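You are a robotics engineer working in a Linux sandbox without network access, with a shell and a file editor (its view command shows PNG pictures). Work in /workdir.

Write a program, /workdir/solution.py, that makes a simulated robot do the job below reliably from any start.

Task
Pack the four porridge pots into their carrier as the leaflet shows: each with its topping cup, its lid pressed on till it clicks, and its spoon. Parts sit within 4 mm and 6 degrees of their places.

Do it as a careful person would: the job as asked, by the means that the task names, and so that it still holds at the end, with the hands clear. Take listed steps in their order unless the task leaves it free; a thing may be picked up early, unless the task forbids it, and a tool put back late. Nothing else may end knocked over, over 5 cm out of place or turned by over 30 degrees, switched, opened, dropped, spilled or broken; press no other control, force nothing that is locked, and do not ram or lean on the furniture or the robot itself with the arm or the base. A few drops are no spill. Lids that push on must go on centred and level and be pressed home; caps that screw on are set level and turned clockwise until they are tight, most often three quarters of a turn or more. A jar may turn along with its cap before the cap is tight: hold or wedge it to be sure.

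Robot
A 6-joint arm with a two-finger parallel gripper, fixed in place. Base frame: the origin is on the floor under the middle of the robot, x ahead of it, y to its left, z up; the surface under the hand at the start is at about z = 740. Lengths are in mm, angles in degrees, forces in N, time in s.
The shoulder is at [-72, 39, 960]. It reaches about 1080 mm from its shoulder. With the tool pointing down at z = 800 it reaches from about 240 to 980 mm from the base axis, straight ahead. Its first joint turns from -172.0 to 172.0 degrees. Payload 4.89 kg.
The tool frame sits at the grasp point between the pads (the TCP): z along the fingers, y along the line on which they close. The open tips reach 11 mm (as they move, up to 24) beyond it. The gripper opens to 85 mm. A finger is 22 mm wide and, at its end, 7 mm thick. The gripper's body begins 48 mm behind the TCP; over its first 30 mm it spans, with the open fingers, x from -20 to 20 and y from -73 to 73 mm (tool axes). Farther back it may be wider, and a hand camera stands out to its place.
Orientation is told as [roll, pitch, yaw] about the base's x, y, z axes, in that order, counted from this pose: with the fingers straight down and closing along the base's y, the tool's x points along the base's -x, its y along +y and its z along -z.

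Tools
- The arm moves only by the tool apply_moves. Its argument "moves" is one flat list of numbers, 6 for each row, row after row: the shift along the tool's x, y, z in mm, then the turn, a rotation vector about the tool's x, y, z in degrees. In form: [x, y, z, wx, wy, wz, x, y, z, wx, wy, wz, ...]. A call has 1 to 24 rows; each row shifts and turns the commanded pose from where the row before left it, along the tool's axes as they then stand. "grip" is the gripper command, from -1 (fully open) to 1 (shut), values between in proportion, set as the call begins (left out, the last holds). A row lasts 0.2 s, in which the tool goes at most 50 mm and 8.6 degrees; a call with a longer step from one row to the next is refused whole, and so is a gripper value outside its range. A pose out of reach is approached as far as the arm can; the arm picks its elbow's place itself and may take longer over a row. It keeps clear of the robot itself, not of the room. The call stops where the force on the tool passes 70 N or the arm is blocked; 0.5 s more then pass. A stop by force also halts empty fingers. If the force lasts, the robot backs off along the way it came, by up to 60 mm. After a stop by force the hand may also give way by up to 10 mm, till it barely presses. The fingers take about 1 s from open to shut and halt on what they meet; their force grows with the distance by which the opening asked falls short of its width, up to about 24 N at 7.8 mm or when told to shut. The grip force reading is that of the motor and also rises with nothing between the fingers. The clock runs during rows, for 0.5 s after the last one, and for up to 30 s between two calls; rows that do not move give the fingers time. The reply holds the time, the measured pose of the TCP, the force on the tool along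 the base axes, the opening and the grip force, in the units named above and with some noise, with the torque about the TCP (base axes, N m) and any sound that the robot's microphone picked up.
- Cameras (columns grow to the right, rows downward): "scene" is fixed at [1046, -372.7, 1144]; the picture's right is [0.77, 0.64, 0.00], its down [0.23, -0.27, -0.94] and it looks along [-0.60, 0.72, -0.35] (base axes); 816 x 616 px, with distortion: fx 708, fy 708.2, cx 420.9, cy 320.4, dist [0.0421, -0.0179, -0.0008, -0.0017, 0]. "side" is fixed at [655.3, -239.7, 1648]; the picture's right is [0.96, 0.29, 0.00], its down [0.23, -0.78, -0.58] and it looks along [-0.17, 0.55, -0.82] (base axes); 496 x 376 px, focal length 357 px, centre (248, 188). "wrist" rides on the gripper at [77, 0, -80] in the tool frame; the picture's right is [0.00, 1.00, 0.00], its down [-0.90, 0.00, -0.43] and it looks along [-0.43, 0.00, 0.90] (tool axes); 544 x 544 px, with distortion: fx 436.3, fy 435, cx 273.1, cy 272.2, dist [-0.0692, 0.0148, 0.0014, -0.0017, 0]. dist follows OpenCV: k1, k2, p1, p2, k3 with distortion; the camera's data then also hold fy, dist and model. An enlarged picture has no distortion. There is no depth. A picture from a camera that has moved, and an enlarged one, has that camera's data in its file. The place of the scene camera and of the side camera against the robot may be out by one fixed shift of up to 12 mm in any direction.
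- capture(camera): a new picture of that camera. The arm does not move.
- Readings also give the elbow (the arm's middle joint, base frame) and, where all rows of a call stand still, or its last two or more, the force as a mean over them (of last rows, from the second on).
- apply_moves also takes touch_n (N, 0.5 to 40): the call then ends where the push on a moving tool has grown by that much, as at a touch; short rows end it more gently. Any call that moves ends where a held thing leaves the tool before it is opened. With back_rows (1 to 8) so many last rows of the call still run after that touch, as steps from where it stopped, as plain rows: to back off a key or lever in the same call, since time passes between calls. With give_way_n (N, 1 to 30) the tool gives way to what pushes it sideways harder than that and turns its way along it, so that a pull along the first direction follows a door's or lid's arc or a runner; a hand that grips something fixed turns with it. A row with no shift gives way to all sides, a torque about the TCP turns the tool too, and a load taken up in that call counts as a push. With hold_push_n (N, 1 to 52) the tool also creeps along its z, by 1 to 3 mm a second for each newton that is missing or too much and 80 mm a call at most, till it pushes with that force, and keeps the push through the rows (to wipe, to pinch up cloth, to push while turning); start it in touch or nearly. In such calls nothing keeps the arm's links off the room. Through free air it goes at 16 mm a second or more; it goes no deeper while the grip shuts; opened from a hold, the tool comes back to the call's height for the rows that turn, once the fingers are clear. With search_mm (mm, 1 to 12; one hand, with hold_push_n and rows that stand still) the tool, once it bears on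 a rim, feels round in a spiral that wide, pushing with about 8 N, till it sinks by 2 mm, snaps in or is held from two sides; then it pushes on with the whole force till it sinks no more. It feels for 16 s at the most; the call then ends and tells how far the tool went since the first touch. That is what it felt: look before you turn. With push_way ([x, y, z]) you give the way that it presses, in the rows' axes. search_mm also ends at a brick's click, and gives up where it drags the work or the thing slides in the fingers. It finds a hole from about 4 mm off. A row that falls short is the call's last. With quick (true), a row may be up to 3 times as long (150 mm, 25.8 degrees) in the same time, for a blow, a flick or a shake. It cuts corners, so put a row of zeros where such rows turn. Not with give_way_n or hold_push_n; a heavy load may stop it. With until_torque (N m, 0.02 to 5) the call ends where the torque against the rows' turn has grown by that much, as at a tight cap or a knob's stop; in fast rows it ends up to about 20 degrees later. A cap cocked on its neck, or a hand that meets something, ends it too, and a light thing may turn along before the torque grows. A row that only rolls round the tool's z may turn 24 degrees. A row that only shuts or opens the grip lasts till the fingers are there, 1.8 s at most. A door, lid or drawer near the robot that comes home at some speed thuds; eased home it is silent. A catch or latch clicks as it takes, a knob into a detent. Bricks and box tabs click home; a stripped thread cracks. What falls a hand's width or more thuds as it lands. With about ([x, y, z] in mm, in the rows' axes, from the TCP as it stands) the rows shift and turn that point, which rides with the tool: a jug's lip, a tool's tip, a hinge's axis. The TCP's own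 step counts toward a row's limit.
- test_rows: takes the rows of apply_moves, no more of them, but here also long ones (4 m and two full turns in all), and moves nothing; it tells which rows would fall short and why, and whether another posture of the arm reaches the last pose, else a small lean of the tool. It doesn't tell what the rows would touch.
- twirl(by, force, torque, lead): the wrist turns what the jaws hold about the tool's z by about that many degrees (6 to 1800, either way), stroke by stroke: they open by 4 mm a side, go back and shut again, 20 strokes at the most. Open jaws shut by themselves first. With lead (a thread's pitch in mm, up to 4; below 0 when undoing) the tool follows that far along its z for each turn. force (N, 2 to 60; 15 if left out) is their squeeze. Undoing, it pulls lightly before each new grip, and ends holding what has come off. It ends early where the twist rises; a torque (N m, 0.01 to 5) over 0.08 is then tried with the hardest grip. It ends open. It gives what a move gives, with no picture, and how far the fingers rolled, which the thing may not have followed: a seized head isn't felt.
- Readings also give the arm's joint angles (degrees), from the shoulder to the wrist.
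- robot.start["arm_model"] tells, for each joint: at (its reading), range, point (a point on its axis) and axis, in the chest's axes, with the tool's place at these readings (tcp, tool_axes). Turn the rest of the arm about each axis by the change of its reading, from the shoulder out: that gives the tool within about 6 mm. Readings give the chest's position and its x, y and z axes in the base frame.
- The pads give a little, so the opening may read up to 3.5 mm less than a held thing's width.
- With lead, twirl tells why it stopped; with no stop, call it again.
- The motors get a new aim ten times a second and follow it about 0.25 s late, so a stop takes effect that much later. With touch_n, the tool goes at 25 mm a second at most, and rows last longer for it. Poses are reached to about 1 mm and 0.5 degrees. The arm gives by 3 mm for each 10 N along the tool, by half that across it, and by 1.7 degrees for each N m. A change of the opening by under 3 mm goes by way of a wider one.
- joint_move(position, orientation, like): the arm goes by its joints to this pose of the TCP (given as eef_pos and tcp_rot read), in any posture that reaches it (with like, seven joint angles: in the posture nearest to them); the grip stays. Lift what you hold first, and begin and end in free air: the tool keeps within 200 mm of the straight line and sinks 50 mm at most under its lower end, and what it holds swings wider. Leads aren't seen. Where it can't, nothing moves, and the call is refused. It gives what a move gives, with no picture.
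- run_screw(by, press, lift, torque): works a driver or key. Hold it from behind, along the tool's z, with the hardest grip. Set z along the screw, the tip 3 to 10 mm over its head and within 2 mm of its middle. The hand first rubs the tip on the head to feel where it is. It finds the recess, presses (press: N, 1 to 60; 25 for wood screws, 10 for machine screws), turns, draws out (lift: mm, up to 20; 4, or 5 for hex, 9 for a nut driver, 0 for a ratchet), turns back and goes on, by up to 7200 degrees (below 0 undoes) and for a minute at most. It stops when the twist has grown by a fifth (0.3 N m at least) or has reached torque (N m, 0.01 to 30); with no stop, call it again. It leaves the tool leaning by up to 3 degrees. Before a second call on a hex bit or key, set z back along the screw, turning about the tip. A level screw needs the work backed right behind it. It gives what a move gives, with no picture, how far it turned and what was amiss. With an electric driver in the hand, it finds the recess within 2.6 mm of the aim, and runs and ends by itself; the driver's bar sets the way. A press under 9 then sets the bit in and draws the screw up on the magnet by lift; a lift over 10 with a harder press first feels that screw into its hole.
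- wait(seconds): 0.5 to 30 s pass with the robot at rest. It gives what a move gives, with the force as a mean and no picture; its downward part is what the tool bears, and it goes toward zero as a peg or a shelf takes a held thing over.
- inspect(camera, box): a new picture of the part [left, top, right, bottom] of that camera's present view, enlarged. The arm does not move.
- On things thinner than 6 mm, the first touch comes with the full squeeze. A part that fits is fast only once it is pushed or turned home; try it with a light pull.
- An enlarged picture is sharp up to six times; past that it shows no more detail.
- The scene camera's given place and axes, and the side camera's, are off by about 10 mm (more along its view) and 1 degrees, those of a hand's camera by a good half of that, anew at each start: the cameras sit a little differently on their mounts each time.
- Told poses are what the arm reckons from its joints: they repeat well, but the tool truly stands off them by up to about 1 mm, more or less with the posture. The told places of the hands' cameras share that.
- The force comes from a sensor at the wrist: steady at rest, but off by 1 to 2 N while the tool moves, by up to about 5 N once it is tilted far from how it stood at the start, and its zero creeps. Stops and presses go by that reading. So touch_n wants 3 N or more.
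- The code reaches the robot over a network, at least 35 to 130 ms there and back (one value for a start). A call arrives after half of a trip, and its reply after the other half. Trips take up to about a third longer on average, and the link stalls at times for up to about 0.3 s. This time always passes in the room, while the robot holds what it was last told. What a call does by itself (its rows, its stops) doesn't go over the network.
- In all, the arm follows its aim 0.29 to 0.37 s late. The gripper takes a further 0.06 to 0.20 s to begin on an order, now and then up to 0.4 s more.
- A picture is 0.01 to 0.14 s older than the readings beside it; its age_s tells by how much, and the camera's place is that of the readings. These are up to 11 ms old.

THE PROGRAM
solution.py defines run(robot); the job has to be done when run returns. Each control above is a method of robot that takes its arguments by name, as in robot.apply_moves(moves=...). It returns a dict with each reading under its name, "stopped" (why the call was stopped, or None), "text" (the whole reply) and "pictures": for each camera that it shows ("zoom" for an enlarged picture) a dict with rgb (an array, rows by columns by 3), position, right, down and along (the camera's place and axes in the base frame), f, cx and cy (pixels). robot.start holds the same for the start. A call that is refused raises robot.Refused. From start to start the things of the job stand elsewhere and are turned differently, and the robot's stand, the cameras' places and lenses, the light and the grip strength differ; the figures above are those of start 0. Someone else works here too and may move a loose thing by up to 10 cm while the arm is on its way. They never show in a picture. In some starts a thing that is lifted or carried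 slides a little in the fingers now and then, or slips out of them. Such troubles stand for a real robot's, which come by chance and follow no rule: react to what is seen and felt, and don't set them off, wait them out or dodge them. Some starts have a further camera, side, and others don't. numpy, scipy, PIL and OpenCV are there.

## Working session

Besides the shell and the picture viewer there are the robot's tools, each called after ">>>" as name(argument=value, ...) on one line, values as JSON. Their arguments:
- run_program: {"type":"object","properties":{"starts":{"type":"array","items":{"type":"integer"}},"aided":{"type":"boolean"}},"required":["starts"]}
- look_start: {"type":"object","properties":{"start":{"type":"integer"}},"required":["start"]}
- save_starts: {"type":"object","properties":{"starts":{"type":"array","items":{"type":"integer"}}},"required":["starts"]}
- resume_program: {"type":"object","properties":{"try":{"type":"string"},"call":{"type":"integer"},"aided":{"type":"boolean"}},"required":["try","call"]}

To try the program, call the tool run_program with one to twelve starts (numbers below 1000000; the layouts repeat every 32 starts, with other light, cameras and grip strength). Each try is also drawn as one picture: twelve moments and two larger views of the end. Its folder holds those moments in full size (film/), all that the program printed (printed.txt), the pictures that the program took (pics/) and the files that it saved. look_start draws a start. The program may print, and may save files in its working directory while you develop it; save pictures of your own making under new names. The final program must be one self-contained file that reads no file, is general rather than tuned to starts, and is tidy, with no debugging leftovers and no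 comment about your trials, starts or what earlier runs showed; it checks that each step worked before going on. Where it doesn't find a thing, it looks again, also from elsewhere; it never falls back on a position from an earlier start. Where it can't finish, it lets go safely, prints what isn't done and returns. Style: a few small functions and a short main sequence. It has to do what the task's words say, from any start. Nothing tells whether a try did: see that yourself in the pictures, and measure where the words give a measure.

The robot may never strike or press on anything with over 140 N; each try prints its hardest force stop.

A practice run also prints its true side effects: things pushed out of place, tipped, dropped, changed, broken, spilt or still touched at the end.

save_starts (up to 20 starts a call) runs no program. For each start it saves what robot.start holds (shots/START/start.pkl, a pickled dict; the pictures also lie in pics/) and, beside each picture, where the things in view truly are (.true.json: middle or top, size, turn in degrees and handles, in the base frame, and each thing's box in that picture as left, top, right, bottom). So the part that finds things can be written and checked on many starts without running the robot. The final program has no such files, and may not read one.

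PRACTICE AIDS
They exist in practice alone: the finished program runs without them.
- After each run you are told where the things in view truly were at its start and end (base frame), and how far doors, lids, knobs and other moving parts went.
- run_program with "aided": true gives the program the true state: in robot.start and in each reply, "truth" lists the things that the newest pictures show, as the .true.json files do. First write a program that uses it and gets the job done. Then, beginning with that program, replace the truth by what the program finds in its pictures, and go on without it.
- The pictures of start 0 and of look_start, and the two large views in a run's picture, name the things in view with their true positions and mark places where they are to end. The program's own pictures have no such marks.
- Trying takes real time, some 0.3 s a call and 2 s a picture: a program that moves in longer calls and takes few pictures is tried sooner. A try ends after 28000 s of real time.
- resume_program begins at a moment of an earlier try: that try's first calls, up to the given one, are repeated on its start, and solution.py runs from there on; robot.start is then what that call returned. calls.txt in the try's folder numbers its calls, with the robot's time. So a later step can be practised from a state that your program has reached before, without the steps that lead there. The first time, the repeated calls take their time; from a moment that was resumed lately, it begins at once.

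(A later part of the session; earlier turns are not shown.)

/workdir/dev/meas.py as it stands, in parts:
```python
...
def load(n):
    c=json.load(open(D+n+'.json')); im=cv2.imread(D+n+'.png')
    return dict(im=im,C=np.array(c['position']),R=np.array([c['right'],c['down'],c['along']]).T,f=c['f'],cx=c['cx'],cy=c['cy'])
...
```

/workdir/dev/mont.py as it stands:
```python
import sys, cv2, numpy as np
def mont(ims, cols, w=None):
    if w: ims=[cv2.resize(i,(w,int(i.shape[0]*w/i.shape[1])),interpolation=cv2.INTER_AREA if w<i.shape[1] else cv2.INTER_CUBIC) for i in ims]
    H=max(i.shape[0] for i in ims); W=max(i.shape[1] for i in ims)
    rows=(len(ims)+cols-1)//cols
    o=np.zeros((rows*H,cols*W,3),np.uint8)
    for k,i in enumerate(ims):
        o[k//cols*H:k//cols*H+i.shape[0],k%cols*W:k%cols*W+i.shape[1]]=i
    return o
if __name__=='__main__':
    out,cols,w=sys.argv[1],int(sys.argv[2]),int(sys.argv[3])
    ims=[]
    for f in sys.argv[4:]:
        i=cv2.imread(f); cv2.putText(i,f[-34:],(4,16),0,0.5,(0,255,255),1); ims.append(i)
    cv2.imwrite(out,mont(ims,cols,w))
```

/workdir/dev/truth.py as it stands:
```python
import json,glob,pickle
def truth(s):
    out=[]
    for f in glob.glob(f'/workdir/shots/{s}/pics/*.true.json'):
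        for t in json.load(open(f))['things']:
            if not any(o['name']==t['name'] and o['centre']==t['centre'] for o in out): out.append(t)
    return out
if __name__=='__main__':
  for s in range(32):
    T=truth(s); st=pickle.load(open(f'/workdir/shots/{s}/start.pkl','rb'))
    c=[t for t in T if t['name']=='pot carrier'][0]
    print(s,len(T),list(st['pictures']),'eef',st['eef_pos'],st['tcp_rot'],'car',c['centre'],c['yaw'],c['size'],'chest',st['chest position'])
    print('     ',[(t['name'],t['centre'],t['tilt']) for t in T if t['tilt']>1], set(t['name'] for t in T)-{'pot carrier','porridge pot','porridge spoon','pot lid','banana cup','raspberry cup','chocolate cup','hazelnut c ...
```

```bash
cd /workdir; cut -c1-260 runs/007_start4/log.txt | tail -n +6; python3 dev/mont.py view/a.png 3 660 $(ls runs/007_start4/pics/*zoom.png)
```

```text
go [720. 200. 800.] -> [19.6, [720.3, 200.1, 800.6], [0.2, 0.1, 20.1], [0.0, 0.3, -0.1], 59.7, 0.1, None] ['mean force: [0.12, 0.68, 0.05]']
go [720.6 200.1 800.6] -> [20.6, [720.3, 200.1, 800.7], [0.2, 0.1, 20.1], [0.3, 1.2, -0.3], 59.7, 0.1, None] []
go [720.6 200.1 800.7] -> [21.5, [721.3, 200.4, 800.6], [0.2, 0.1, 20.1], [0.0, 0.6, 0.2], 59.7, 0.0, None] []
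go [722.3 200.4 800.6] -> [22.4, [721.6, 199.6, 800.5], [0.2, 0.1, 20.1], [-0.2, 0.3, 0.0], 59.7, 0.1, None] []
go [722.6 199.6 800.5] -> [23.4, [722.6, 199.9, 800.4], [0.2, 0.1, 20.1], [-0.3, 0.6, -0.1], 59.7, 0.1, None] []
go [720.6 199.9 800.4] -> [24.3, [721.2, 200.5, 800.6], [0.2, 0.1, 20.1], [0.2, 0.6, -0.1], 59.7, 0.1, None] []
go [721.5 200.5 800.6] -> [25.6, [721.2, 200.5, 800.6], [0.2, 0.1, 20.1], [0.1, 0.5, -0.1], 59.7, 0.1, None] ['mean force: [0.05, 0.41, -0.15]']
go [721.5 200.5 800.6] -> [27.0, [721.3, 200.6, 800.7], [0.2, 0.1, 20.1], [0.1, 0.3, -0.3], 59.7, 0.1, None] ['mean force: [-0.01, 0.48, -0.14]']
go [722.3 200.6 800.7] -> [28.3, [722.5, 199.9, 800.4], [0.2, 0.1, 20.1], [-0.2, 0.5, 0.0], 59.7, 0.1, None] ['mean force: [-0.02, 0.34, -0.37]']
go [723.5 199.9 800.4] -> [29.6, [723.6, 200.1, 800.5], [0.2, 0.1, 20.1], [0.2, 0.4, -0.7], 59.7, 0.0, None] ['mean force: [0.04, 0.35, -0.59]']
go [721.6 200.1 800.5] -> [31.0, [721.5, 199.5, 800.5], [0.2, 0.1, 20.1], [0.0, 0.6, 0.0], 59.7, 0.1, None] ['mean force: [0.02, 0.58, -0.18]']
go [720. 200. 780.] -> [33.1, [720.2, 200.9, 780.2], [-0.3, 0.1, 20.1], [0.1, 0.7, 0.2], 85.3, 0.0, None] ['mean force: [0.28, 0.41, 0.03]']
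go [720. 200. 750.] -> [37.0, [720.1, 200.7, 761.5], [0.0, 0.0, 20.1], [-0.3, 1.1, 0.3], 85.3, 0.2, "stopped in row 17: the force on the tool changed by as much as was asked; the commanded pose now lies on the row's line, as far along as the tool got"] ["stopp
[720.1, 200.7, 761.6] [0.2, 0.4, -0.1] 85.3
go [720. 200. 780.] -> [40.1, [720.1, 200.0, 779.7], [-0.1, 0.0, 20.1], [-0.2, 0.3, -0.5], 70.5, 0.0, None] ['mean force: [-0.1, 0.57, -0.45]']
go [720. 200. 750.] -> [43.1, [720.4, 199.8, 766.9], [0.0, 0.0, 20.1], [-0.3, 0.2, 0.7], 70.5, 0.5, "stopped in row 12: the force on the tool changed by as much as was asked; the commanded pose now lies on the row's line, as far along as the tool got"] ["stopp
[720.4, 199.9, 766.9] [-0.3, 0.4, 0.7] 70.5
go [720. 200. 780.] -> [46.3, [719.4, 199.5, 780.0], [-0.1, 0.0, 20.1], [-0.4, 0.8, -0.6], 59.1, 0.0, None] ['mean force: [-0.1, 0.5, -0.7]']
go [720. 200. 750.] -> [48.9, [719.7, 199.5, 769.6], [0.0, 0.0, 20.1], [-0.2, 0.7, 1.2], 59.7, 0.0, "stopped in row 10: the force on the tool changed by as much as was asked; the commanded pose now lies on the row's line, as far along as the tool got"] ["stopp
[719.7, 199.5, 769.7] [-0.4, 0.5, 0.6] 59.7
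go [720. 200. 780.] -> [52.1, [719.4, 200.6, 780.0], [-0.1, 0.0, 20.1], [-0.7, 0.7, -1.1], 52.4, 0.1, None] ['mean force: [-0.53, 0.66, -0.72]']
go [720. 200. 750.] -> [54.6, [719.7, 200.6, 771.1], [0.0, 0.0, 20.1], [0.1, 0.0, 0.0], 52.4, 0.0, "stopped in row 10: the force on the tool changed by as much as was asked; the commanded pose now lies on the row's line, as far along as the tool got"] ["stoppe
[719.7, 200.6, 771.1] [-0.7, 0.8, -0.2] 52.4
go [720. 200. 780.] -> [57.8, [719.7, 199.7, 779.7], [0.0, 0.0, 19.6], [0.3, 0.7, -0.2], 30.5, 0.0, None] ['mean force: [0.06, 0.56, -0.25]']
go [720. 200. 750.] -> [59.6, [719.9, 199.7, 774.2], [0.0, 0.0, 19.6], [0.0, 0.5, -0.3], 30.5, 0.0, "stopped in row 6: the force on the tool changed by as much as was asked; the commanded pose now lies on the row's line, as far along as the tool got"] ["stoppe
[719.9, 199.7, 774.2] [0.2, 0.4, -0.4] 30.5
go [720. 200. 780.] -> [62.8, [720.2, 199.9, 779.9], [0.0, 0.0, 20.1], [-0.1, 0.4, -0.8], 4.9, 0.1, None] ['mean force: [0.12, 0.56, -0.66]']
go [720. 200. 750.] -> [64.6, [720.3, 200.1, 775.1], [0.0, 0.0, 20.1], [0.2, 0.7, 0.2], 4.9, 0.1, "stopped in row 6: the force on the tool changed by as much as was asked; the commanded pose now lies on the row's line, as far along as the tool got"] ["stopped 
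[720.3, 200.1, 775.1] [0.5, 0.7, -0.1] 5.1
go [720. 200. 780.] -> [67.8, [720.1, 200.0, 779.6], [0.0, 0.0, 20.1], [-0.1, 0.6, -0.5], 0.0, 33.2, None] ['mean force: [-0.02, 0.7, -0.43]']
go [720. 200. 750.] -> [69.6, [720.3, 200.0, 774.4], [0.0, -0.1, 20.1], [0.0, 0.3, 0.6], 0.0, 32.3, "stopped in row 6: the force on the tool changed by as much as was asked; the commanded pose now lies on the row's line, as far along as the tool got"] ["stoppe
[720.3, 200.0, 774.4] [-0.2, 0.3, 0.3] 0.0
go [720. 200. 900.] -> [72.0, [719.6, 198.9, 900.6], [-0.1, -0.1, 20.1], [-0.2, 0.8, -0.5], 0.0, 33.1, None] []
```

View /workdir/view/a.png

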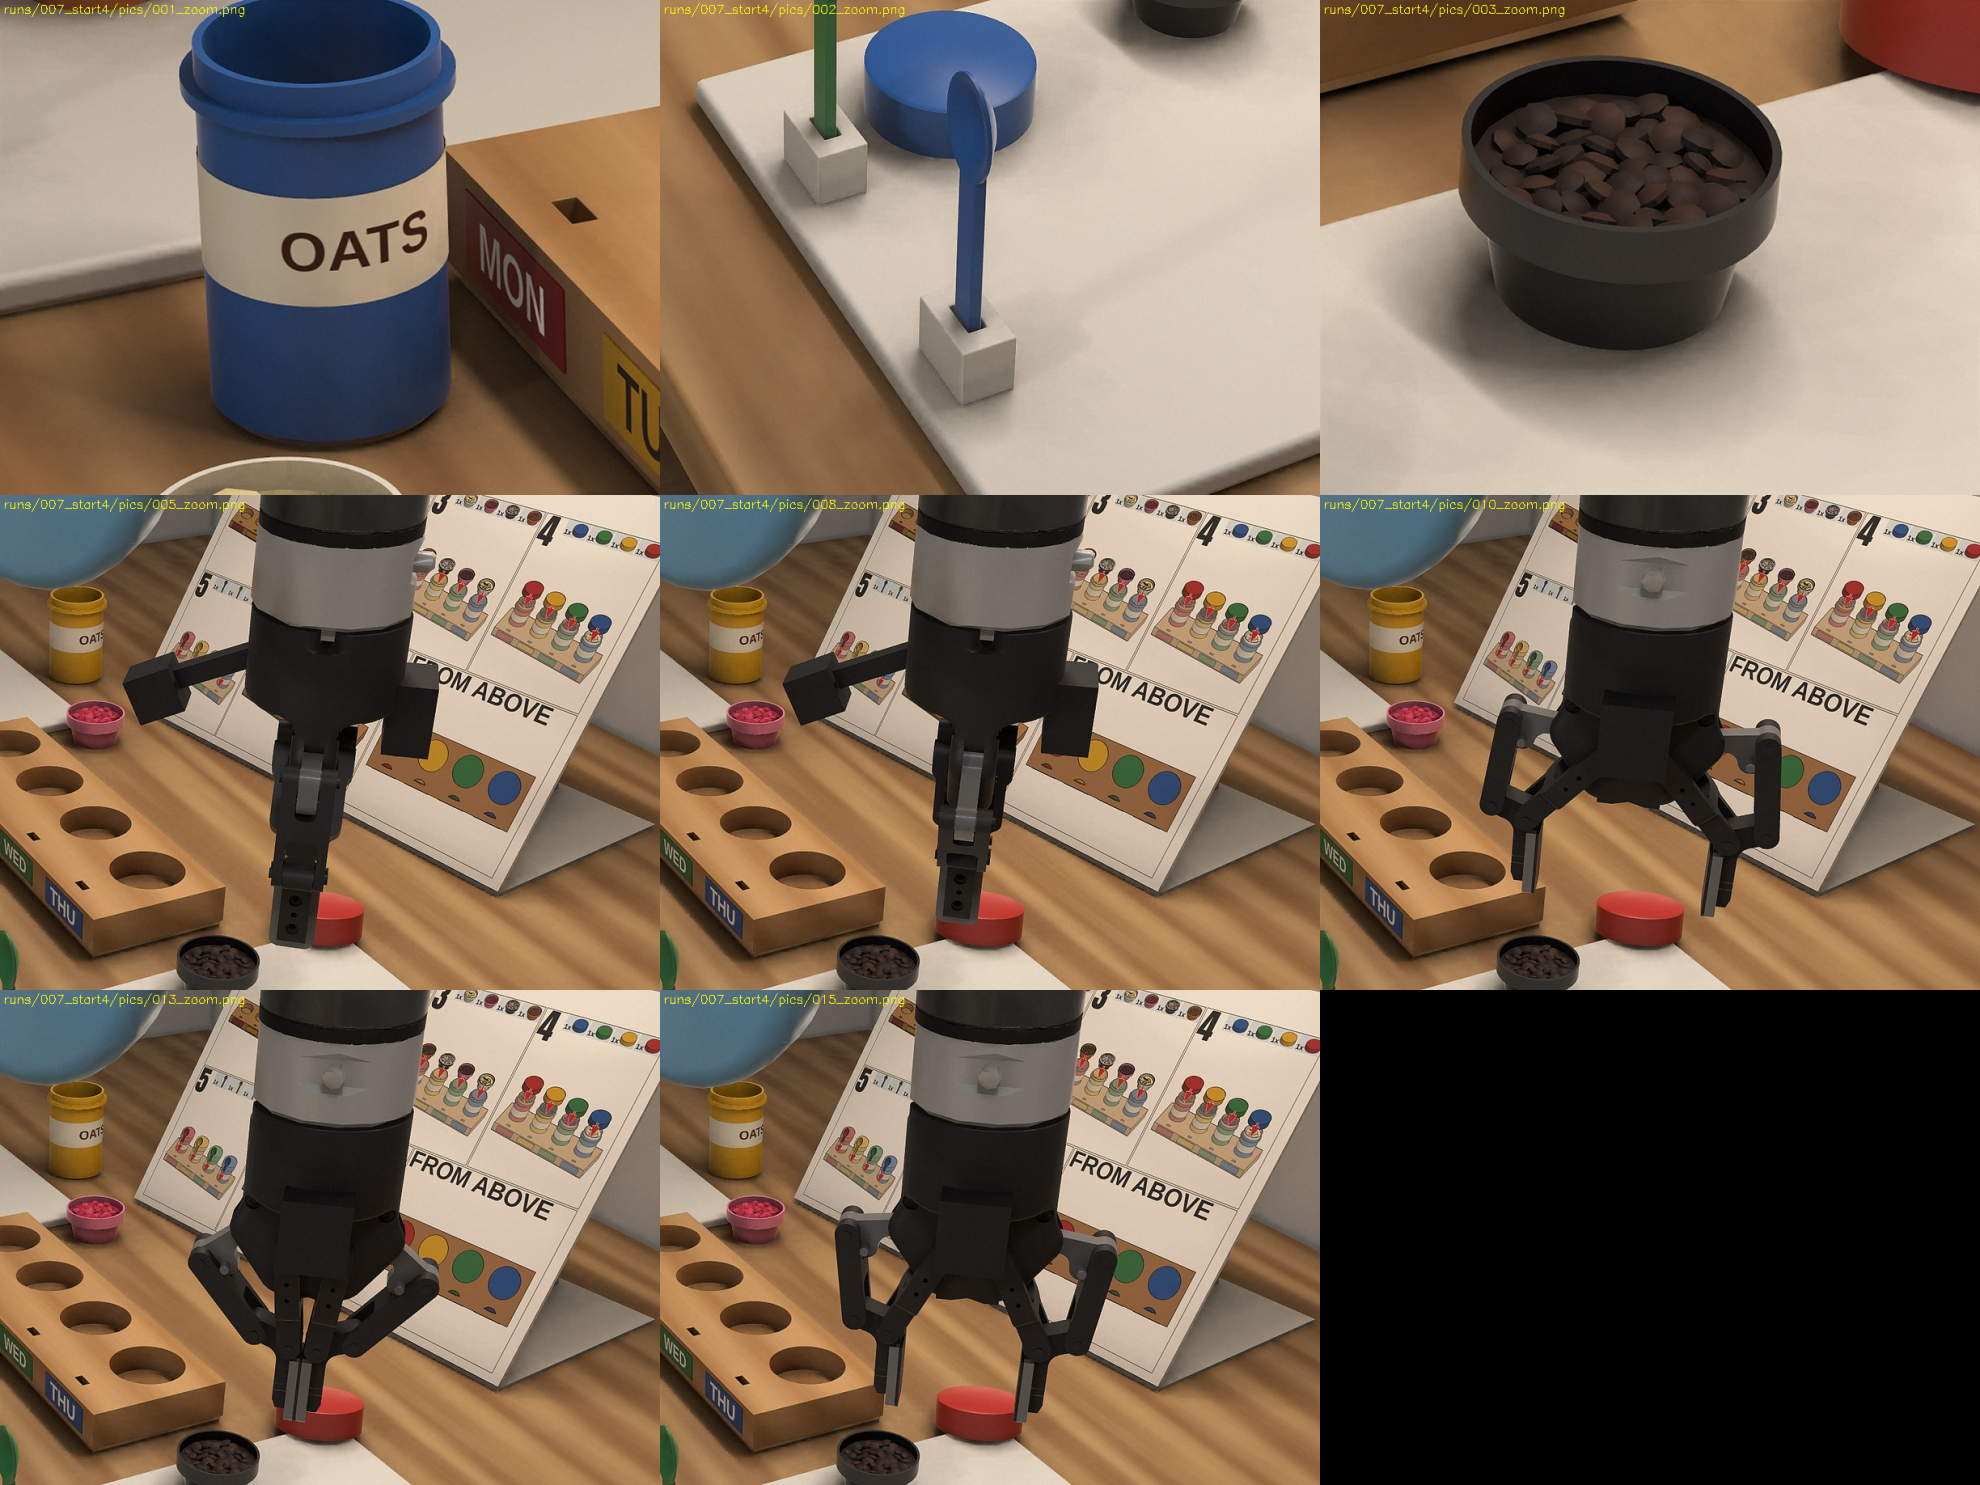

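```bash
cd /workdir; cat > dev/base.py <<'E'
import numpy as np, cv2, pickle
from scipy.spatial.transform import Rotation as Rot
R0=np.diag([-1.,1,-1])
KNOWN={'time_s','eef_pos','tcp_rot','ft_force','torque','width','gripper_force','joint angles','elbow','chest position','chest axes',"joints allow a turn about the tool's z of",'mean force'}
def log(*a):
    print(*a,file=open('log.txt','a'))
def pose(r):
    return np.array(r['eef_pos'],float), Rot.from_euler('xyz',r['tcp_rot'],degrees=True).as_matrix()@R0
def down(yaw,pitch=0):
    return Rot.from_euler('z',yaw,degrees=True).as_matrix()@Rot.from_euler('y',pitch,degrees=True).as_matrix()@R0
def show(tag,r):
    log(tag,*[r.get(k) for k in ('time_s','eef_pos','tcp_rot','ft_force','torque','width','gripper_force')],[l[:150] for l in r['text'].split('\n') if l.split(':')[0] not in KNOWN and 'as much as was asked' not in l],'T' if r['stopped'] else '')
class Arm:
    def __init__(s,robot):
        s.robot=robot; s.r=robot.start; s.p,s.R=pose(s.r)
    def rows(s,p,R,step=45,turn=8):
        rv=Rot.from_matrix(s.R.T@R).as_rotvec()
        n=max(1,int(np.ceil(max(np.linalg.norm(p-s.p)/step,np.degrees(np.linalg.norm(rv))/turn))))
        out=[];Rk=s.R
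        for k in range(n):
            out.append(list(Rk.T@(p-s.p)/n)+list(np.degrees(rv)/n)); Rk=Rk@Rot.from_rotvec(rv/n).as_matrix()
        return out
    def go(s,p,R=None,step=45,turn=8,still=0,tag=None,**kw):
        p=np.array(p,float); R=s.R if R is None else R
        rows=s.rows(p,R,step,turn)+[[0]*6]*still
        for i in range(0,len(rows),24):
            s.r=s.robot.apply_moves(moves=[float(v) for r in rows[i:i+24] for v in r],**kw)
            if s.r['stopped']: break
        if s.r['stopped'] or 'hold_push_n' in kw:
            m=pose(s.r)[0]; d=p-s.p
            d=d/np.linalg.norm(d) if np.linalg.norm(d)>1e-6 else R[:,2]
            s.p=s.p+d*((m-s.p)@d)
        else: s.p=p
        s.R=R
        if tag or s.r['stopped']: show(f'{tag} {np.round(p,1)}',s.r)
        return s.r
    def grip(s,w,tag=None):
        return s.go(s.p,grip=float(np.clip(1-2*w/85,-1,1)),tag=tag)
def proj(c,P):
    d=np.asarray(P)-c['position']; z=d@c['along']
    return np.array([c['cx']+c['f']*(d@c['right'])/z,c['cy']+c['f']*(d@c['down'])/z])
def zoom(robot,c,name,P,half,asp=1):
    u,v=proj(c,P); h=half*c['f']/((np.asarray(P)-c['position'])@c['along'])
    return robot.inspect(camera=name,box=[max(0,int(u-h*asp)),max(0,int(v-h)),int(u+h*asp),int(v+h)])
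E
cat dev/base.py > solution.py; cat >> solution.py <<'E'
def run(robot):
    a=Arm(robot); c=robot.start['pictures']['scene']
    Q=Rot.from_euler('z',-45,degrees=True).as_matrix(); K=np.array([499,467,0.])
    W=lambda x,y,z:K+Q@[x,y,z]
    def snap(): robot.capture(camera='wrist')
    def truth(n,P):
        T=robot.capture(camera='scene')['truth']
        log('   truth',min((t for t in T if n in t['name']),key=lambda t:np.linalg.norm(np.array(t['centre'])-P)))
    def pick(x,y,z,yaw,w=80):
        a.go([a.p[0],a.p[1],980]); a.go([x,y,980],down(yaw),grip=1-2*w/85); a.go([x,y,z+60],still=1); snap(); a.go([x,y,z],step=20,still=1); a.grip(0,'shut'); a.go([x,y,980],tag='lift',still=1); snap()
    # pot
    pick(409,798,740+60+21,55)
    a.go(W(-40,14,980),down(-45))
    z0=821+33
    for dx in(4,3,2,1.5):
        a.go(W(-40+dx,14,z0+6),still=1); a.go(W(-40+dx,14,z0-8),step=1,touch_n=5,tag=f'pot {dx}')
        a.go([*a.p[:2],z0+6])
    a.go(W(-40,14,z0+6),still=1); snap()
    a.go(W(-40,14,z0-34),step=2,touch_n=6,tag='pot in'); zp=a.p[2]-81; a.grip(72); a.go([*a.p[:2],980]); truth('pot',W(-40,14,790))
    # cup
    pick(664,295,778-8+20.6,20,72)
    a.go(W(-40,14,980),down(-45)); zc=zp+85+10-8+20.6
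    a.go(W(-40,14,zc+25),still=1); snap()
    a.go(W(-40,14,zc-5),step=1.5,touch_n=4,tag='cup in'); a.grip(64); a.go([*a.p[:2],980]); truth('cup',W(-40,14,830))
    zoom(robot,c,'scene',W(-40,14,820),45,4/3)
    # lid
    pick(800,273,770-14+19.2,20,78)
    a.go(W(-40,14,980),down(-45)); zl=zp+85+10+6+19.2
    for dx in(4,3,2,1):
        a.go(W(-40+dx,14,zl+5),still=1); a.go(W(-40+dx,14,zl-8),step=1,touch_n=4,tag=f'lid {dx}')
        a.go([*a.p[:2],zl+5])
    a.go(W(-40,14,zl+5),still=1); snap()
    a.go(W(-40,14,zl-25),step=1.5,touch_n=4,tag='lid on')
    zoom(robot,c,'scene',W(-40,14,820),45,4/3)
    for i in range(9): 
        r=a.go(a.p-[0,0,1.5],still=1,tag='push')
        if r['ft_force'][2]>40: break
    a.grip(75); a.go([*a.p[:2],980]); truth('lid',W(-40,14,830))
    zoom(robot,c,'scene',W(-40,14,820),45,4/3)
    # spoon
    pick(142,606,859-30+24,-45,30)
    a.go(W(-40,-38.5,980),down(-45)); zs=853+23
    for dx,dy in((2.5,0),(0,2.5),(1.5,0),(0,1.5)):
        a.go(W(-40+dx,-38.5+dy,zs+5),still=1); a.go(W(-40+dx,-38.5+dy,zs-6),step=1,touch_n=3,tag=f'spoon {dx} {dy}')
        a.go([*a.p[:2],zs+5])
    a.go(W(-40,-38.5,zs+5),still=1); snap()
    a.go(W(-40,-38.5,zs-33),step=1.5,touch_n=3,tag='spoon in')
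    zoom(robot,c,'scene',W(-40,-20,830),75,4/3)
    a.grip(16,'open'); a.go([*a.p[:2],980]); truth('spoon',W(-40,-38,800)); snap()
E
```

```text
(no output)
```

>>> run_program(starts=[4], aided=true)

```text
start 4: the program ran to its end; ended at 158 s after 110 calls; force stops 0; side effects: none; picture: runs/008_start4/film.png
truly, at the start (base frame, mm): pot carrier middle [499.0, 467.0, 756.0], turned -45.0 degrees; porridge pot middle [74.0, 598.0, 782.0], turned -124.0 degrees; hazelnut cup middle [208.0, 651.0, 764.0], turned 52.0 degrees; porridge spoon middle [213.0, 535.0, 804.0], turned -45.0 degrees; porridge pot middle [409.0, 798.0, 782.0], turned -28.0 degrees; chocolate cup middle [664.0, 295.0, 764.0], turned 20.0 degrees; porridge spoon middle [142.0, 606.0, 804.0], turned -45.0 degrees; porridge pot middle [184.0, 782.0, 787.0], turned -128.0 degrees; raspberry cup middle [472.0, 659.0, 754.0], turned 49.0 degrees; porridge spoon middle [573.0, 159.0, 804.0], turned -45.0 degrees; porridge pot middle [349.0, 482.0, 782.0], turned 133.0 degrees; banana cup middle [383.0, 381.0, 754.0], turned 42.0 degrees; porridge spoon middle [644.0, 89.0, 804.0], turned -45.0 degrees; pot lid middle [713.0, 401.0, 756.0], turned 116.0 degrees; pot lid middle [800.0, 273.0, 760.0], turned -125.0 degrees; pot lid middle [870.0, 167.0, 750.0], turned 155.0 degrees
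truly, at the end (base frame, mm): pot carrier middle [499.0, 467.0, 756.0], turned -45.0 degrees; porridge pot middle [74.0, 598.0, 782.0], turned -124.0 degrees; hazelnut cup middle [208.0, 651.0, 764.0], turned 52.0 degrees; porridge spoon middle [213.0, 535.0, 804.0], turned -45.0 degrees; porridge pot middle [482.0, 505.0, 796.0], turned -127.0 degrees; chocolate cup middle [482.0, 505.0, 834.0], turned -45.0 degrees; porridge spoon middle [444.0, 470.0, 803.0], turned -45.0 degrees; porridge pot middle [185.0, 782.0, 787.0], turned -128.0 degrees; raspberry cup middle [472.0, 659.0, 754.0], turned 49.0 degrees; porridge spoon middle [573.0, 159.0, 804.0], turned -45.0 degrees; porridge pot middle [349.0, 482.0, 782.0], turned 133.0 degrees; banana cup middle [383.0, 381.0, 754.0], turned 42.0 degrees; porridge spoon middle [644.0, 89.0, 804.0], turned -45.0 degrees; pot lid middle [713.0, 401.0, 756.0], turned 116.0 degrees; pot lid middle [482.0, 505.0, 841.0], turned 170.0 degrees; pot lid middle [870.0, 167.0, 750.0], turned 155.0 degrees
```

```bash
cd /workdir; cut -c1-330 runs/008_start4/log.txt | sed 's/, /,/g'; python3 dev/mont.py view/a.png 5 400 $(ls runs/008_start4/pics/*.png | grep -v -e 000_ -e scene)
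```

```text
shut [409. 798. 821.] 9.2 [408.8,797.9,821.2] [-0.1,0.0,55.1] [0.6,0.3,-0.2] [-0.04,0.08,0.01] 57.2 40.7 [] 
lift [409. 798. 980.] 11.0 [408.8,798.3,980.1] [-0.1,0.1,55.1] [0.4,0.2,-1.1] [-0.04,0.06,-0.01] 57.2 40.2 [] 
pot 4 [483.4 502.4 846. ] 18.6 [483.6,502.3,854.0] [0.2,-0.2,-44.7] [0.2,0.4,-0.4] [-0.09,-0.01,0.01] 57.2 40.3 [] T
pot 3 [482.7 503.1 846. ] 23.4 [482.0,504.2,852.5] [0.2,0.0,-44.7] [-0.6,1.4,1.1] [0.05,0.05,0.02] 57.2 40.7 [] T
pot 2 [482.  503.8 846. ] 28.5 [482.0,504.1,852.5] [0.2,0.0,-44.7] [-0.7,1.4,-0.5] [-0.01,0.07,0.0] 57.2 40.5 [] T
pot 1.5 [481.7 504.1 846. ] 33.5 [481.8,504.4,852.0] [0.2,0.0,-44.7] [-1.0,1.2,-0.6] [0.01,0.0,0.02] 57.2 40.0 [] T
pot in [480.6 505.2 820. ] 39.4 [480.2,505.1,834.3] [0.1,-0.1,-44.7] [0.4,0.5,0.5] [-0.05,0.09,0.01] 57.2 40.2 [] T
   truth {'name': 'porridge pot','centre': [481.0,504.0,796.0],'size': [58.0,58.0,85.0],'yaw': -127.0,'tilt': 0,'foot_top_z': [753.0,838.0]}
shut [664.  295.  790.6] 51.2 [664.1,295.2,790.5] [0.0,0.0,20.0] [0.0,0.8,0.5] [-0.11,-0.01,0.02] 52.1 41.2 [] 
lift [664. 295. 980.] 53.1 [663.8,295.1,980.0] [0.0,0.0,20.0] [0.2,0.7,-0.6] [-0.11,0.04,-0.01] 52.1 40.9 [] 
cup in [480.6 505.2 855.9] 61.9 [480.6,505.0,860.7] [0.1,0.1,-44.9] [0.3,0.8,0.2] [-0.09,0.02,0.02] 52.1 40.2 [] T
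   truth {'name': 'chocolate cup','centre': [481.0,504.0,834.0],'size': [52.0,52.0,28.0],'yaw': -45.0,'tilt': 0,'foot_top_z': [820.0,848.0]}
shut [800.  273.  775.2] 73.5 [800.0,273.1,775.4] [-0.2,0.0,20.0] [-0.2,0.3,0.4] [-0.03,-0.04,0.0] 58.3 40.3 [] 
lift [800. 273. 980.] 75.4 [800.3,273.5,980.6] [-0.2,0.0,20.0] [0.0,1.1,-0.7] [-0.15,0.01,-0.01] 58.3 40.1 [] 
lid 4 [483.4 502.4 865.5] 81.7 [483.1,502.8,873.3] [0.0,-0.3,-44.7] [0.1,0.6,1.1] [-0.06,0.01,0.01] 58.3 40.1 [] T
lid 3 [482.7 503.1 865.5] 86.2 [482.9,503.6,873.2] [0.0,-0.2,-44.7] [0.7,0.3,0.7] [-0.01,0.1,0.01] 58.3 40.1 [] T
lid 2 [482.  503.8 865.5] 90.5 [481.7,504.1,873.0] [0.0,-0.2,-44.7] [-0.1,0.4,0.8] [-0.03,-0.03,0.0] 58.3 40.5 [] T
lid 1 [481.3 504.5 865.5] 95.9 [481.5,505.3,865.2] [0.0,-0.3,-44.7] [-0.5,0.5,0.7] [-0.06,-0.06,0.02] 58.3 40.7 [] 
lid on [480.6 505.2 848.5] 102.2 [481.1,505.3,856.6] [0.0,-0.3,-44.7] [-0.2,-0.1,0.4] [0.0,-0.02,0.01] 58.3 40.4 ['heard: snap'] T
push [480.6 505.2 855.1] 103.3 [481.1,505.3,856.6] [0.0,-0.2,-44.7] [-0.2,0.0,2.8] [-0.03,-0.01,0.02] 58.3 40.3 [] 
push [480.6 505.2 853.6] 104.5 [481.3,505.3,856.5] [0.0,-0.2,-44.7] [-0.3,-0.7,6.9] [-0.04,0.11,0.02] 58.3 40.1 [] 
push [480.6 505.2 852.1] 105.6 [481.3,505.3,856.5] [0.0,-0.1,-44.7] [-0.4,-0.5,9.3] [-0.1,0.2,0.01] 58.3 40.9 [] 
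push [480.6 505.2 850.6] 106.8 [481.4,505.3,856.5] [0.0,-0.1,-44.7] [-0.9,-1.3,13.4] [-0.11,0.25,0.01] 58.3 40.6 [] 
push [480.6 505.2 849.1] 107.9 [481.3,505.3,856.5] [0.1,-0.2,-44.7] [0.2,-0.1,15.2] [-0.24,0.27,0.01] 58.3 41.0 [] 
push [480.6 505.2 847.6] 109.0 [481.4,505.4,856.4] [0.0,-0.2,-44.7] [-2.7,-2.7,20.7] [-0.13,0.29,0.01] 58.3 40.7 [] 
push [480.6 505.2 846.1] 110.2 [481.4,505.4,856.4] [0.1,-0.2,-44.7] [-1.0,-1.5,21.7] [-0.19,0.25,0.0] 58.3 40.5 [] 
push [480.6 505.2 844.6] 111.3 [481.4,505.5,856.4] [0.1,-0.2,-44.7] [-1.8,-2.4,26.0] [-0.16,0.22,0.0] 58.3 41.3 [] 
push [480.6 505.2 843.1] 112.4 [481.4,505.6,856.4] [0.1,-0.2,-44.7] [-2.2,-2.6,28.1] [-0.23,0.32,-0.01] 58.3 40.9 [] 
   truth {'name': 'pot lid','centre': [482.0,505.0,841.0],'size': [59.0,59.0,20.0],'yaw': 170.0,'tilt': 0,'foot_top_z': [831.0,851.0]}
shut [142. 606. 853.] 125.6 [142.5,605.5,852.5] [0.0,0.0,-44.8] [-0.5,-0.6,0.7] [0.01,0.02,0.01] 6.5 40.3 [] 
lift [142. 606. 980.] 127.2 [142.2,605.8,980.1] [0.0,-0.1,-44.8] [0.0,-0.2,-0.6] [0.03,-0.01,-0.01] 6.5 40.3 [] 
spoon 2.5 0 [445.3 466.3 870. ] 134.0 [445.8,467.0,869.9] [0.1,-0.1,-44.8] [0.0,-0.1,0.3] [0.04,0.03,0.01] 6.5 40.4 [] 
spoon 0 2.5 [445.3 469.8 870. ] 138.3 [445.1,469.9,875.8] [0.1,-0.1,-44.8] [-0.4,0.3,1.0] [-0.02,-0.08,0.02] 6.5 41.2 [] T
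spoon 1.5 0 [444.6 467.  870. ] 143.3 [444.6,467.8,869.9] [0.1,-0.1,-44.8] [-0.2,0.4,0.0] [-0.05,-0.01,0.02] 6.5 40.4 [] 
spoon 0 1.5 [444.6 469.1 870. ] 147.6 [444.5,469.7,875.6] [0.1,-0.1,-44.8] [-0.1,0.8,0.5] [-0.08,-0.04,0.01] 6.5 40.2 [] T
spoon in [443.5 468.1 843. ] 154.7 [443.6,468.3,851.8] [0.1,-0.1,-44.8] [0.0,0.3,0.2] [-0.03,-0.04,0.0] 6.5 40.5 [] T
open [443.5 468.1 851.8] 156.1 [443.7,468.3,851.8] [0.1,-0.1,-44.8] [-0.1,-0.3,-0.2] [0.06,0.0,0.01] 15.9 0.0 [] 
   truth {'name': 'porridge spoon','centre': [444.0,470.0,803.0],'size': [25.0,6.0,109.0],'yaw': -45.0,'tilt': 0,'foot_top_z': [749.0,858.0]}
```

View /workdir/view/a.png

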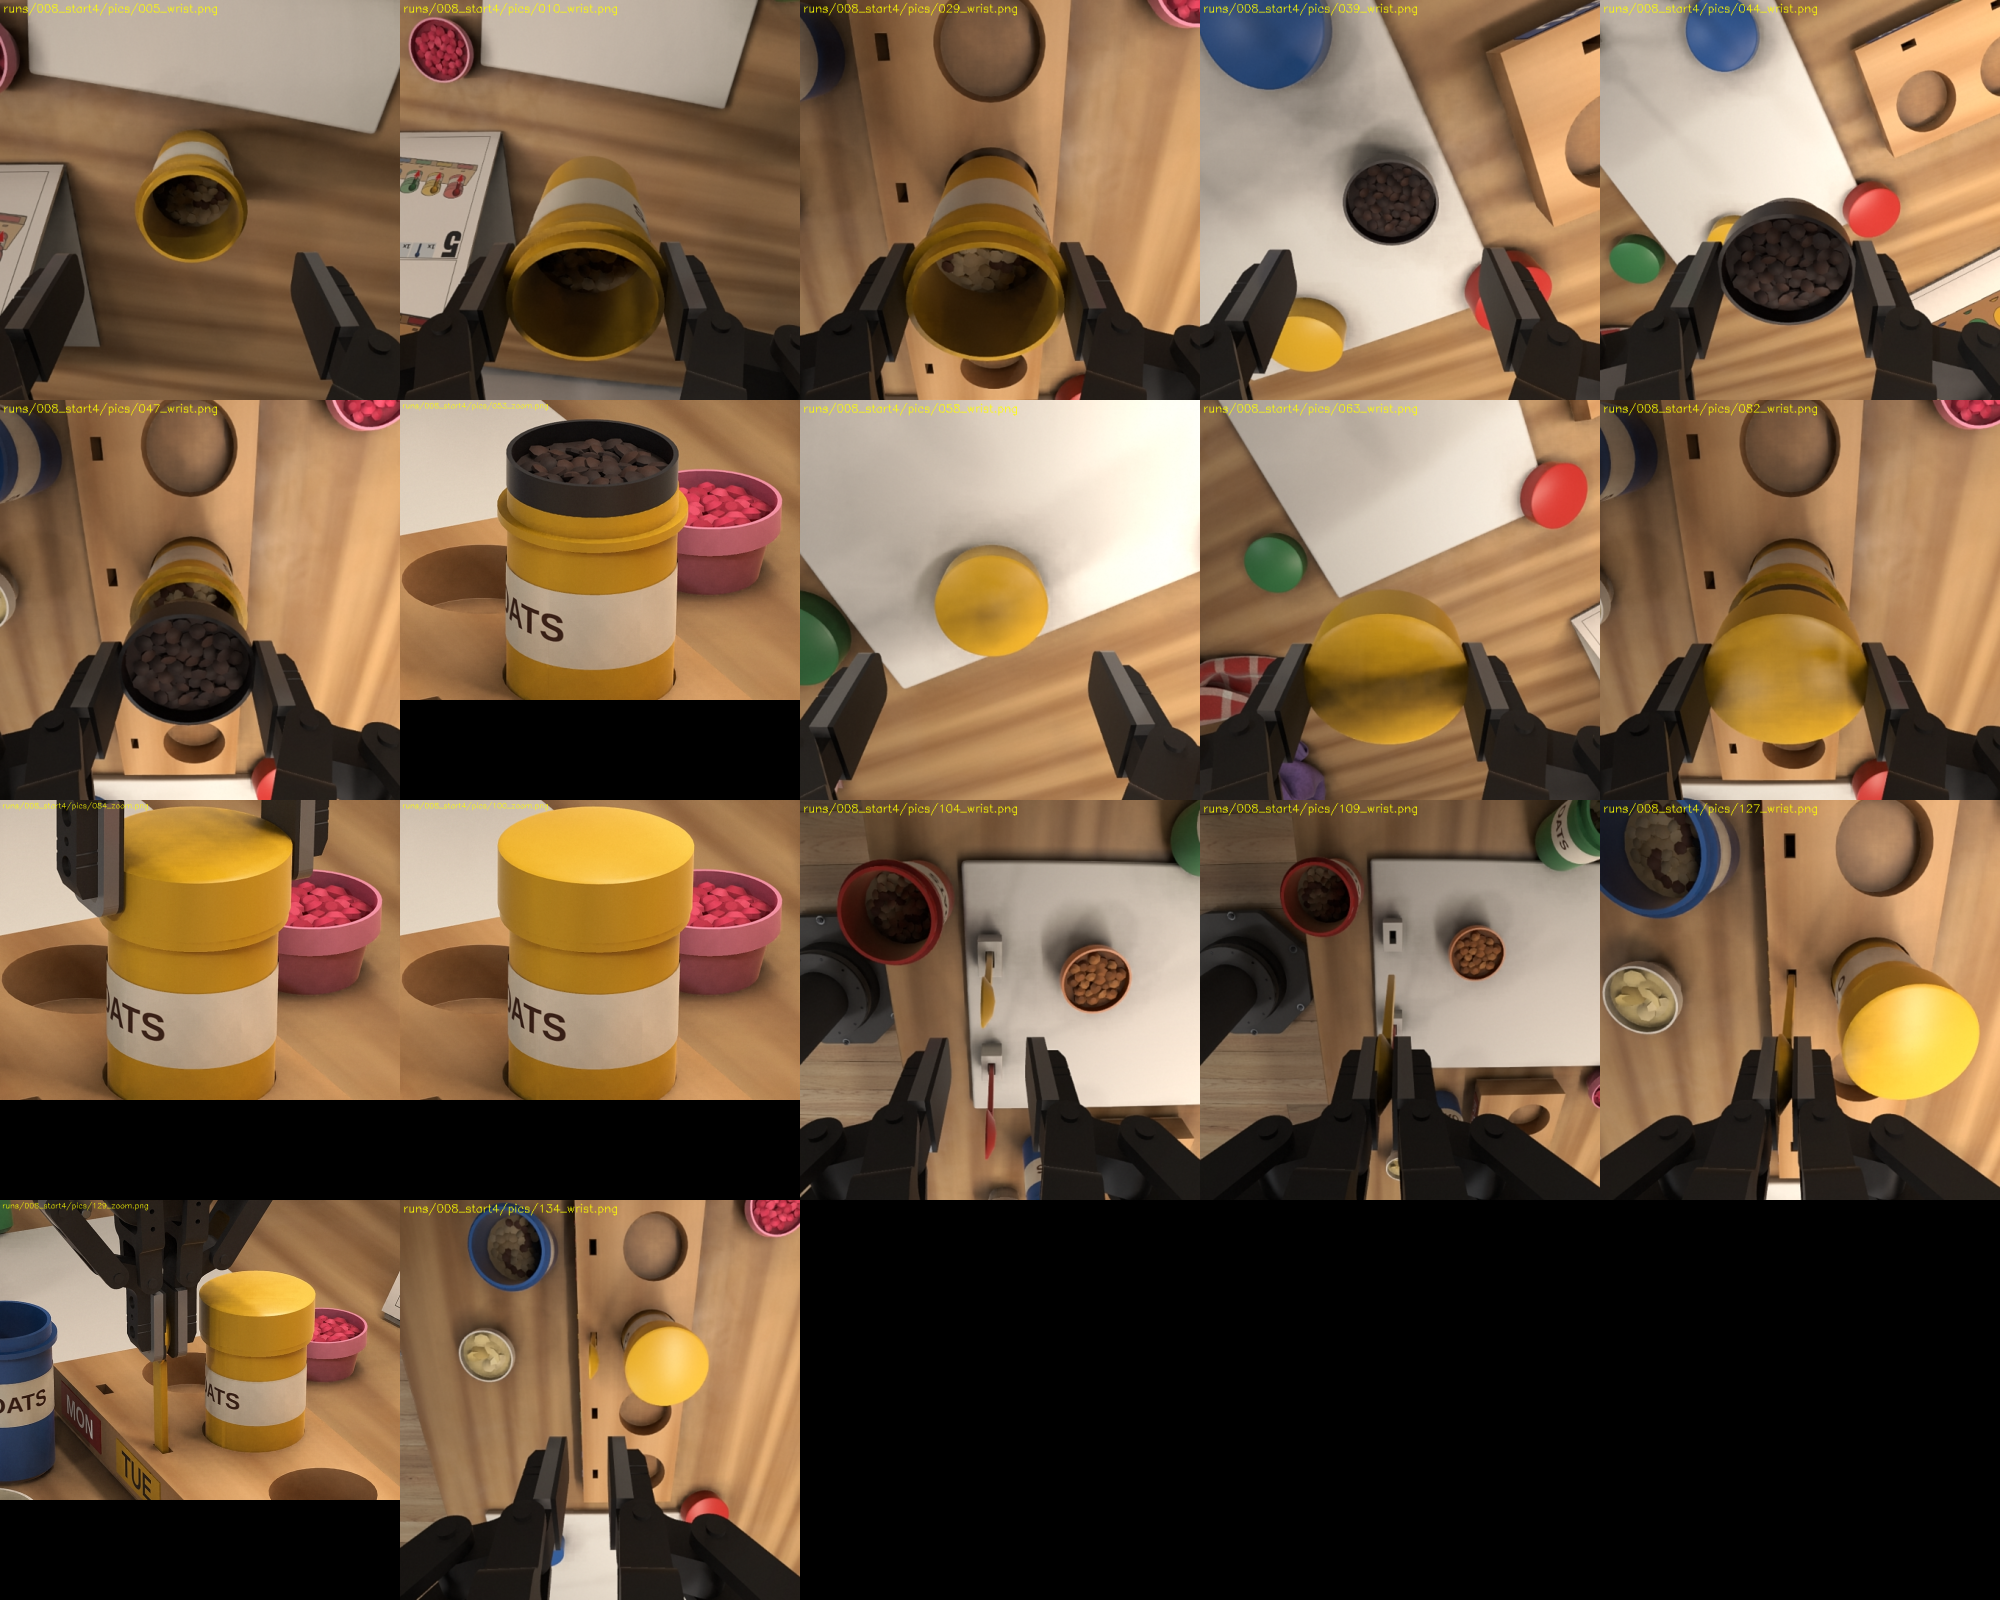

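```bash
cd /workdir; df -h . | tail -1; python3 - <<'E'
import sys,pickle,numpy as np
sys.path.insert(0,'dev')
from truth import truth
for s in range(32):
    T=truth(s); st=pickle.load(open(f'shots/{s}/start.pkl','rb')); c=st['pictures']['scene']
    A=c['position']+c['along']*(740-c['position'][2])/c['along'][2]
    b=np.array(st['arm_model']['point'][0][:2])
    az=lambda p:np.degrees(np.arctan2(p[1]-b[1],p[0]-b[0]))
    a=[az(t['centre']) for t in T]; r=[np.hypot(*(np.array(t['centre'][:2])-b)) for t in T]
    print(s,b,'aim az %.0f r %.0f'%(az(A),np.hypot(*(A[:2]-b))),'az %.0f..%.0f r %.0f..%.0f'%(min(a),max(a),min(r),max(r)),'hand az %.0f'%az(st['eef_pos']), 'f %.0f'%st['pictures']['wrist']['f'],np.round(st['pictures']['wrist']['dist'][:2],2),st['pictures']['wrist']['model'],st['pictures']['wrist']['rgb'].shape[:2],st['pictures']['scene']['rgb'].shape[:2])
E
```

```text
/dev/vda        252G  1.6G   80G   2% /
0 [60.  0.] aim az 56 r 541 az 3..85 r 460..890 hand az 87 f 436 [-0.07  0.01] radial (544, 544) (616, 816)
1 [60.  0.] aim az 57 r 793 az 10..77 r 635..1017 hand az 9 f 436 [-0.07  0.01] radial (544, 544) (616, 816)
2 [60.  0.] aim az 58 r 806 az 19..83 r 568..976 hand az 48 f 436 [-0.07  0.01] radial (544, 544) (616, 816)
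3 [60.  0.] aim az 67 r 713 az 26..88 r 567..1027 hand az 85 f 436 [-0.07  0.01] radial (544, 544) (616, 816)
4 [60.  0.] aim az 53 r 624 az 9..89 r 499..871 hand az 68 f 436 [-0.07  0.01] radial (544, 544) (616, 816)
5 [60.  0.] aim az 66 r 752 az 18..91 r 528..1021 hand az 85 f 436 [-0.07  0.01] radial (544, 544) (616, 816)
6 [60.  0.] aim az 81 r 745 az 22..92 r 509..974 hand az 49 f 436 [-0.07  0.01] radial (544, 544) (616, 816)
7 [60.  0.] aim az 60 r 746 az 13..82 r 525..924 hand az 14 f 436 [-0.07  0.01] radial (544, 544) (616, 816)
8 [60.  0.] aim az 74 r 888 az 26..91 r 526..935 hand az 33 f 436 [-0.07  0.01] radial (544, 544) (616, 816)
9 [60.  0.] aim az 46 r 621 az 5..82 r 488..904 hand az 40 f 436 [-0.07  0.01] radial (544, 544) (616, 816)
10 [60.  0.] aim az 73 r 868 az 11..97 r 423..881 hand az 96 f 436 [-0.07  0.01] radial (544, 544) (616, 816)
11 [60.  0.] aim az 60 r 698 az 4..86 r 480..897 hand az 88 f 436 [-0.07  0.01] radial (544, 544) (616, 816)
12 [60.  0.] aim az 57 r 811 az 8..78 r 620..1019 hand az 82 f 436 [-0.07  0.01] radial (544, 544) (616, 816)
13 [60.  0.] aim az 46 r 616 az -1..83 r 443..899 hand az 13 f 436 [-0.07  0.01] radial (544, 544) (616, 816)
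14 [60.  0.] aim az 60 r 701 az 8..86 r 496..878 hand az 28 f 436 [-0.07  0.01] radial (544, 544) (616, 816)
15 [60.  0.] aim az 69 r 732 az 14..92 r 495..844 hand az 9 f 436 [-0.07  0.01] radial (544, 544) (616, 816)
16 [60.  0.] aim az 62 r 1071 az 16..82 r 597..964 hand az 73 f 436 [-0.07  0.01] radial (544, 544) (616, 816)
17 [60.  0.] aim az 62 r 832 az 1..80 r 536..955 hand az 80 f 436 [-0.07  0.01] radial (544, 544) (616, 816)
18 [60.  0.] aim az 80 r 915 az 22..87 r 506..953 hand az 32 f 436 [-0.07  0.01] radial (544, 544) (616, 816)
19 [60.  0.] aim az 63 r 755 az 17..86 r 565..974 hand az 32 f 436 [-0.07  0.01] radial (544, 544) (616, 816)
20 [60.  0.] aim az 55 r 643 az 11..89 r 596..1013 hand az 3 f 436 [-0.07  0.01] radial (544, 544) (616, 816)
21 [60.  0.] aim az 73 r 873 az 22..99 r 477..952 hand az 45 f 436 [-0.07  0.01] radial (544, 544) (616, 816)
22 [60.  0.] aim az 69 r 614 az 16..99 r 391..939 hand az 104 f 436 [-0.07  0.01] radial (544, 544) (616, 816)
23 [60.  0.] aim az 56 r 680 az 9..84 r 574..942 hand az -1 f 436 [-0.07  0.01] radial (544, 544) (616, 816)
24 [60.  0.] aim az 70 r 728 az 15..93 r 497..961 hand az 96 f 436 [-0.07  0.01] radial (544, 544) (616, 816)
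25 [60.  0.] aim az 69 r 685 az 17..93 r 455..910 hand az 92 f 436 [-0.07  0.01] radial (544, 544) (616, 816)
26 [60.  0.] aim az -10 r 583 az -60..9 r 531..979 hand az -61 f 436 [-0.07  0.01] radial (544, 544) (616, 816)
27 [60.  0.] aim az 61 r 783 az 4..89 r 574..940 hand az 1 f 436 [-0.07  0.01] radial (544, 544) (616, 816)
28 [60.  0.] aim az 75 r 981 az 11..86 r 431..907 hand az 81 f 436 [-0.07  0.01] radial (544, 544) (616, 816)
29 [60.  0.] aim az 56 r 642 az 1..82 r 422..874 hand az 75 f 436 [-0.07  0.01] radial (544, 544) (616, 816)
30 [60.  0.] aim az 56 r 770 az 7..77 r 594..1050 hand az 72 f 436 [-0.07  0.01] radial (544, 544) (616, 816)
31 [60.  0.] aim az 65 r 657 az 15..97 r 434..901 hand az 98 f 436 [-0.07  0.01] radial (544, 544) (616, 816)
```

```bash
cd /workdir; cat dev/base.py > solution.py; cat >> solution.py <<'E'
def run(robot):
    a=Arm(robot); T=robot.start['truth']; b=np.array([60,0.]); out=[]
    az=lambda p:np.degrees(np.arctan2(p[1]-b[1],p[0]-b[0]))
    A=[az(t['centre']) for t in T]; mid=(min(A)+max(A))/2+np.random.uniform(-5,5)
    K=np.array([t for t in T if t['name']=='pot carrier'][0]['centre'])
    def shot(p,yaw):
        a.go([p[0],p[1],p[2]],down(yaw),still=1); r=robot.capture(camera='wrist')
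        out.append(dict(pic=r['pictures']['wrist'],truth=r['truth'],move={k:v for k,v in a.r.items() if k not in('pictures','truth')},keys=list(r),text=r['text'][:300]))
    s=1 if az(robot.start['eef_pos'])<mid else -1
    for r,ds in((470,np.linspace(-42,42,4)*s),(730,-np.linspace(-45,45,6)*s)):
        for d in ds:
            t=np.radians(mid+d); shot([60+r*np.cos(t),r*np.sin(t),1060],mid+d)
    for d in(-85,85):
        a.go([K[0],K[1],1000],down(az(K)))
        t=np.radians(az(K)+d); shot([K[0]-30*np.cos(t),K[1]-30*np.sin(t),970],az(K)+d)
    pickle.dump((robot.start,out),open('data.pkl','wb'))
E
```

```text
(no output)
```

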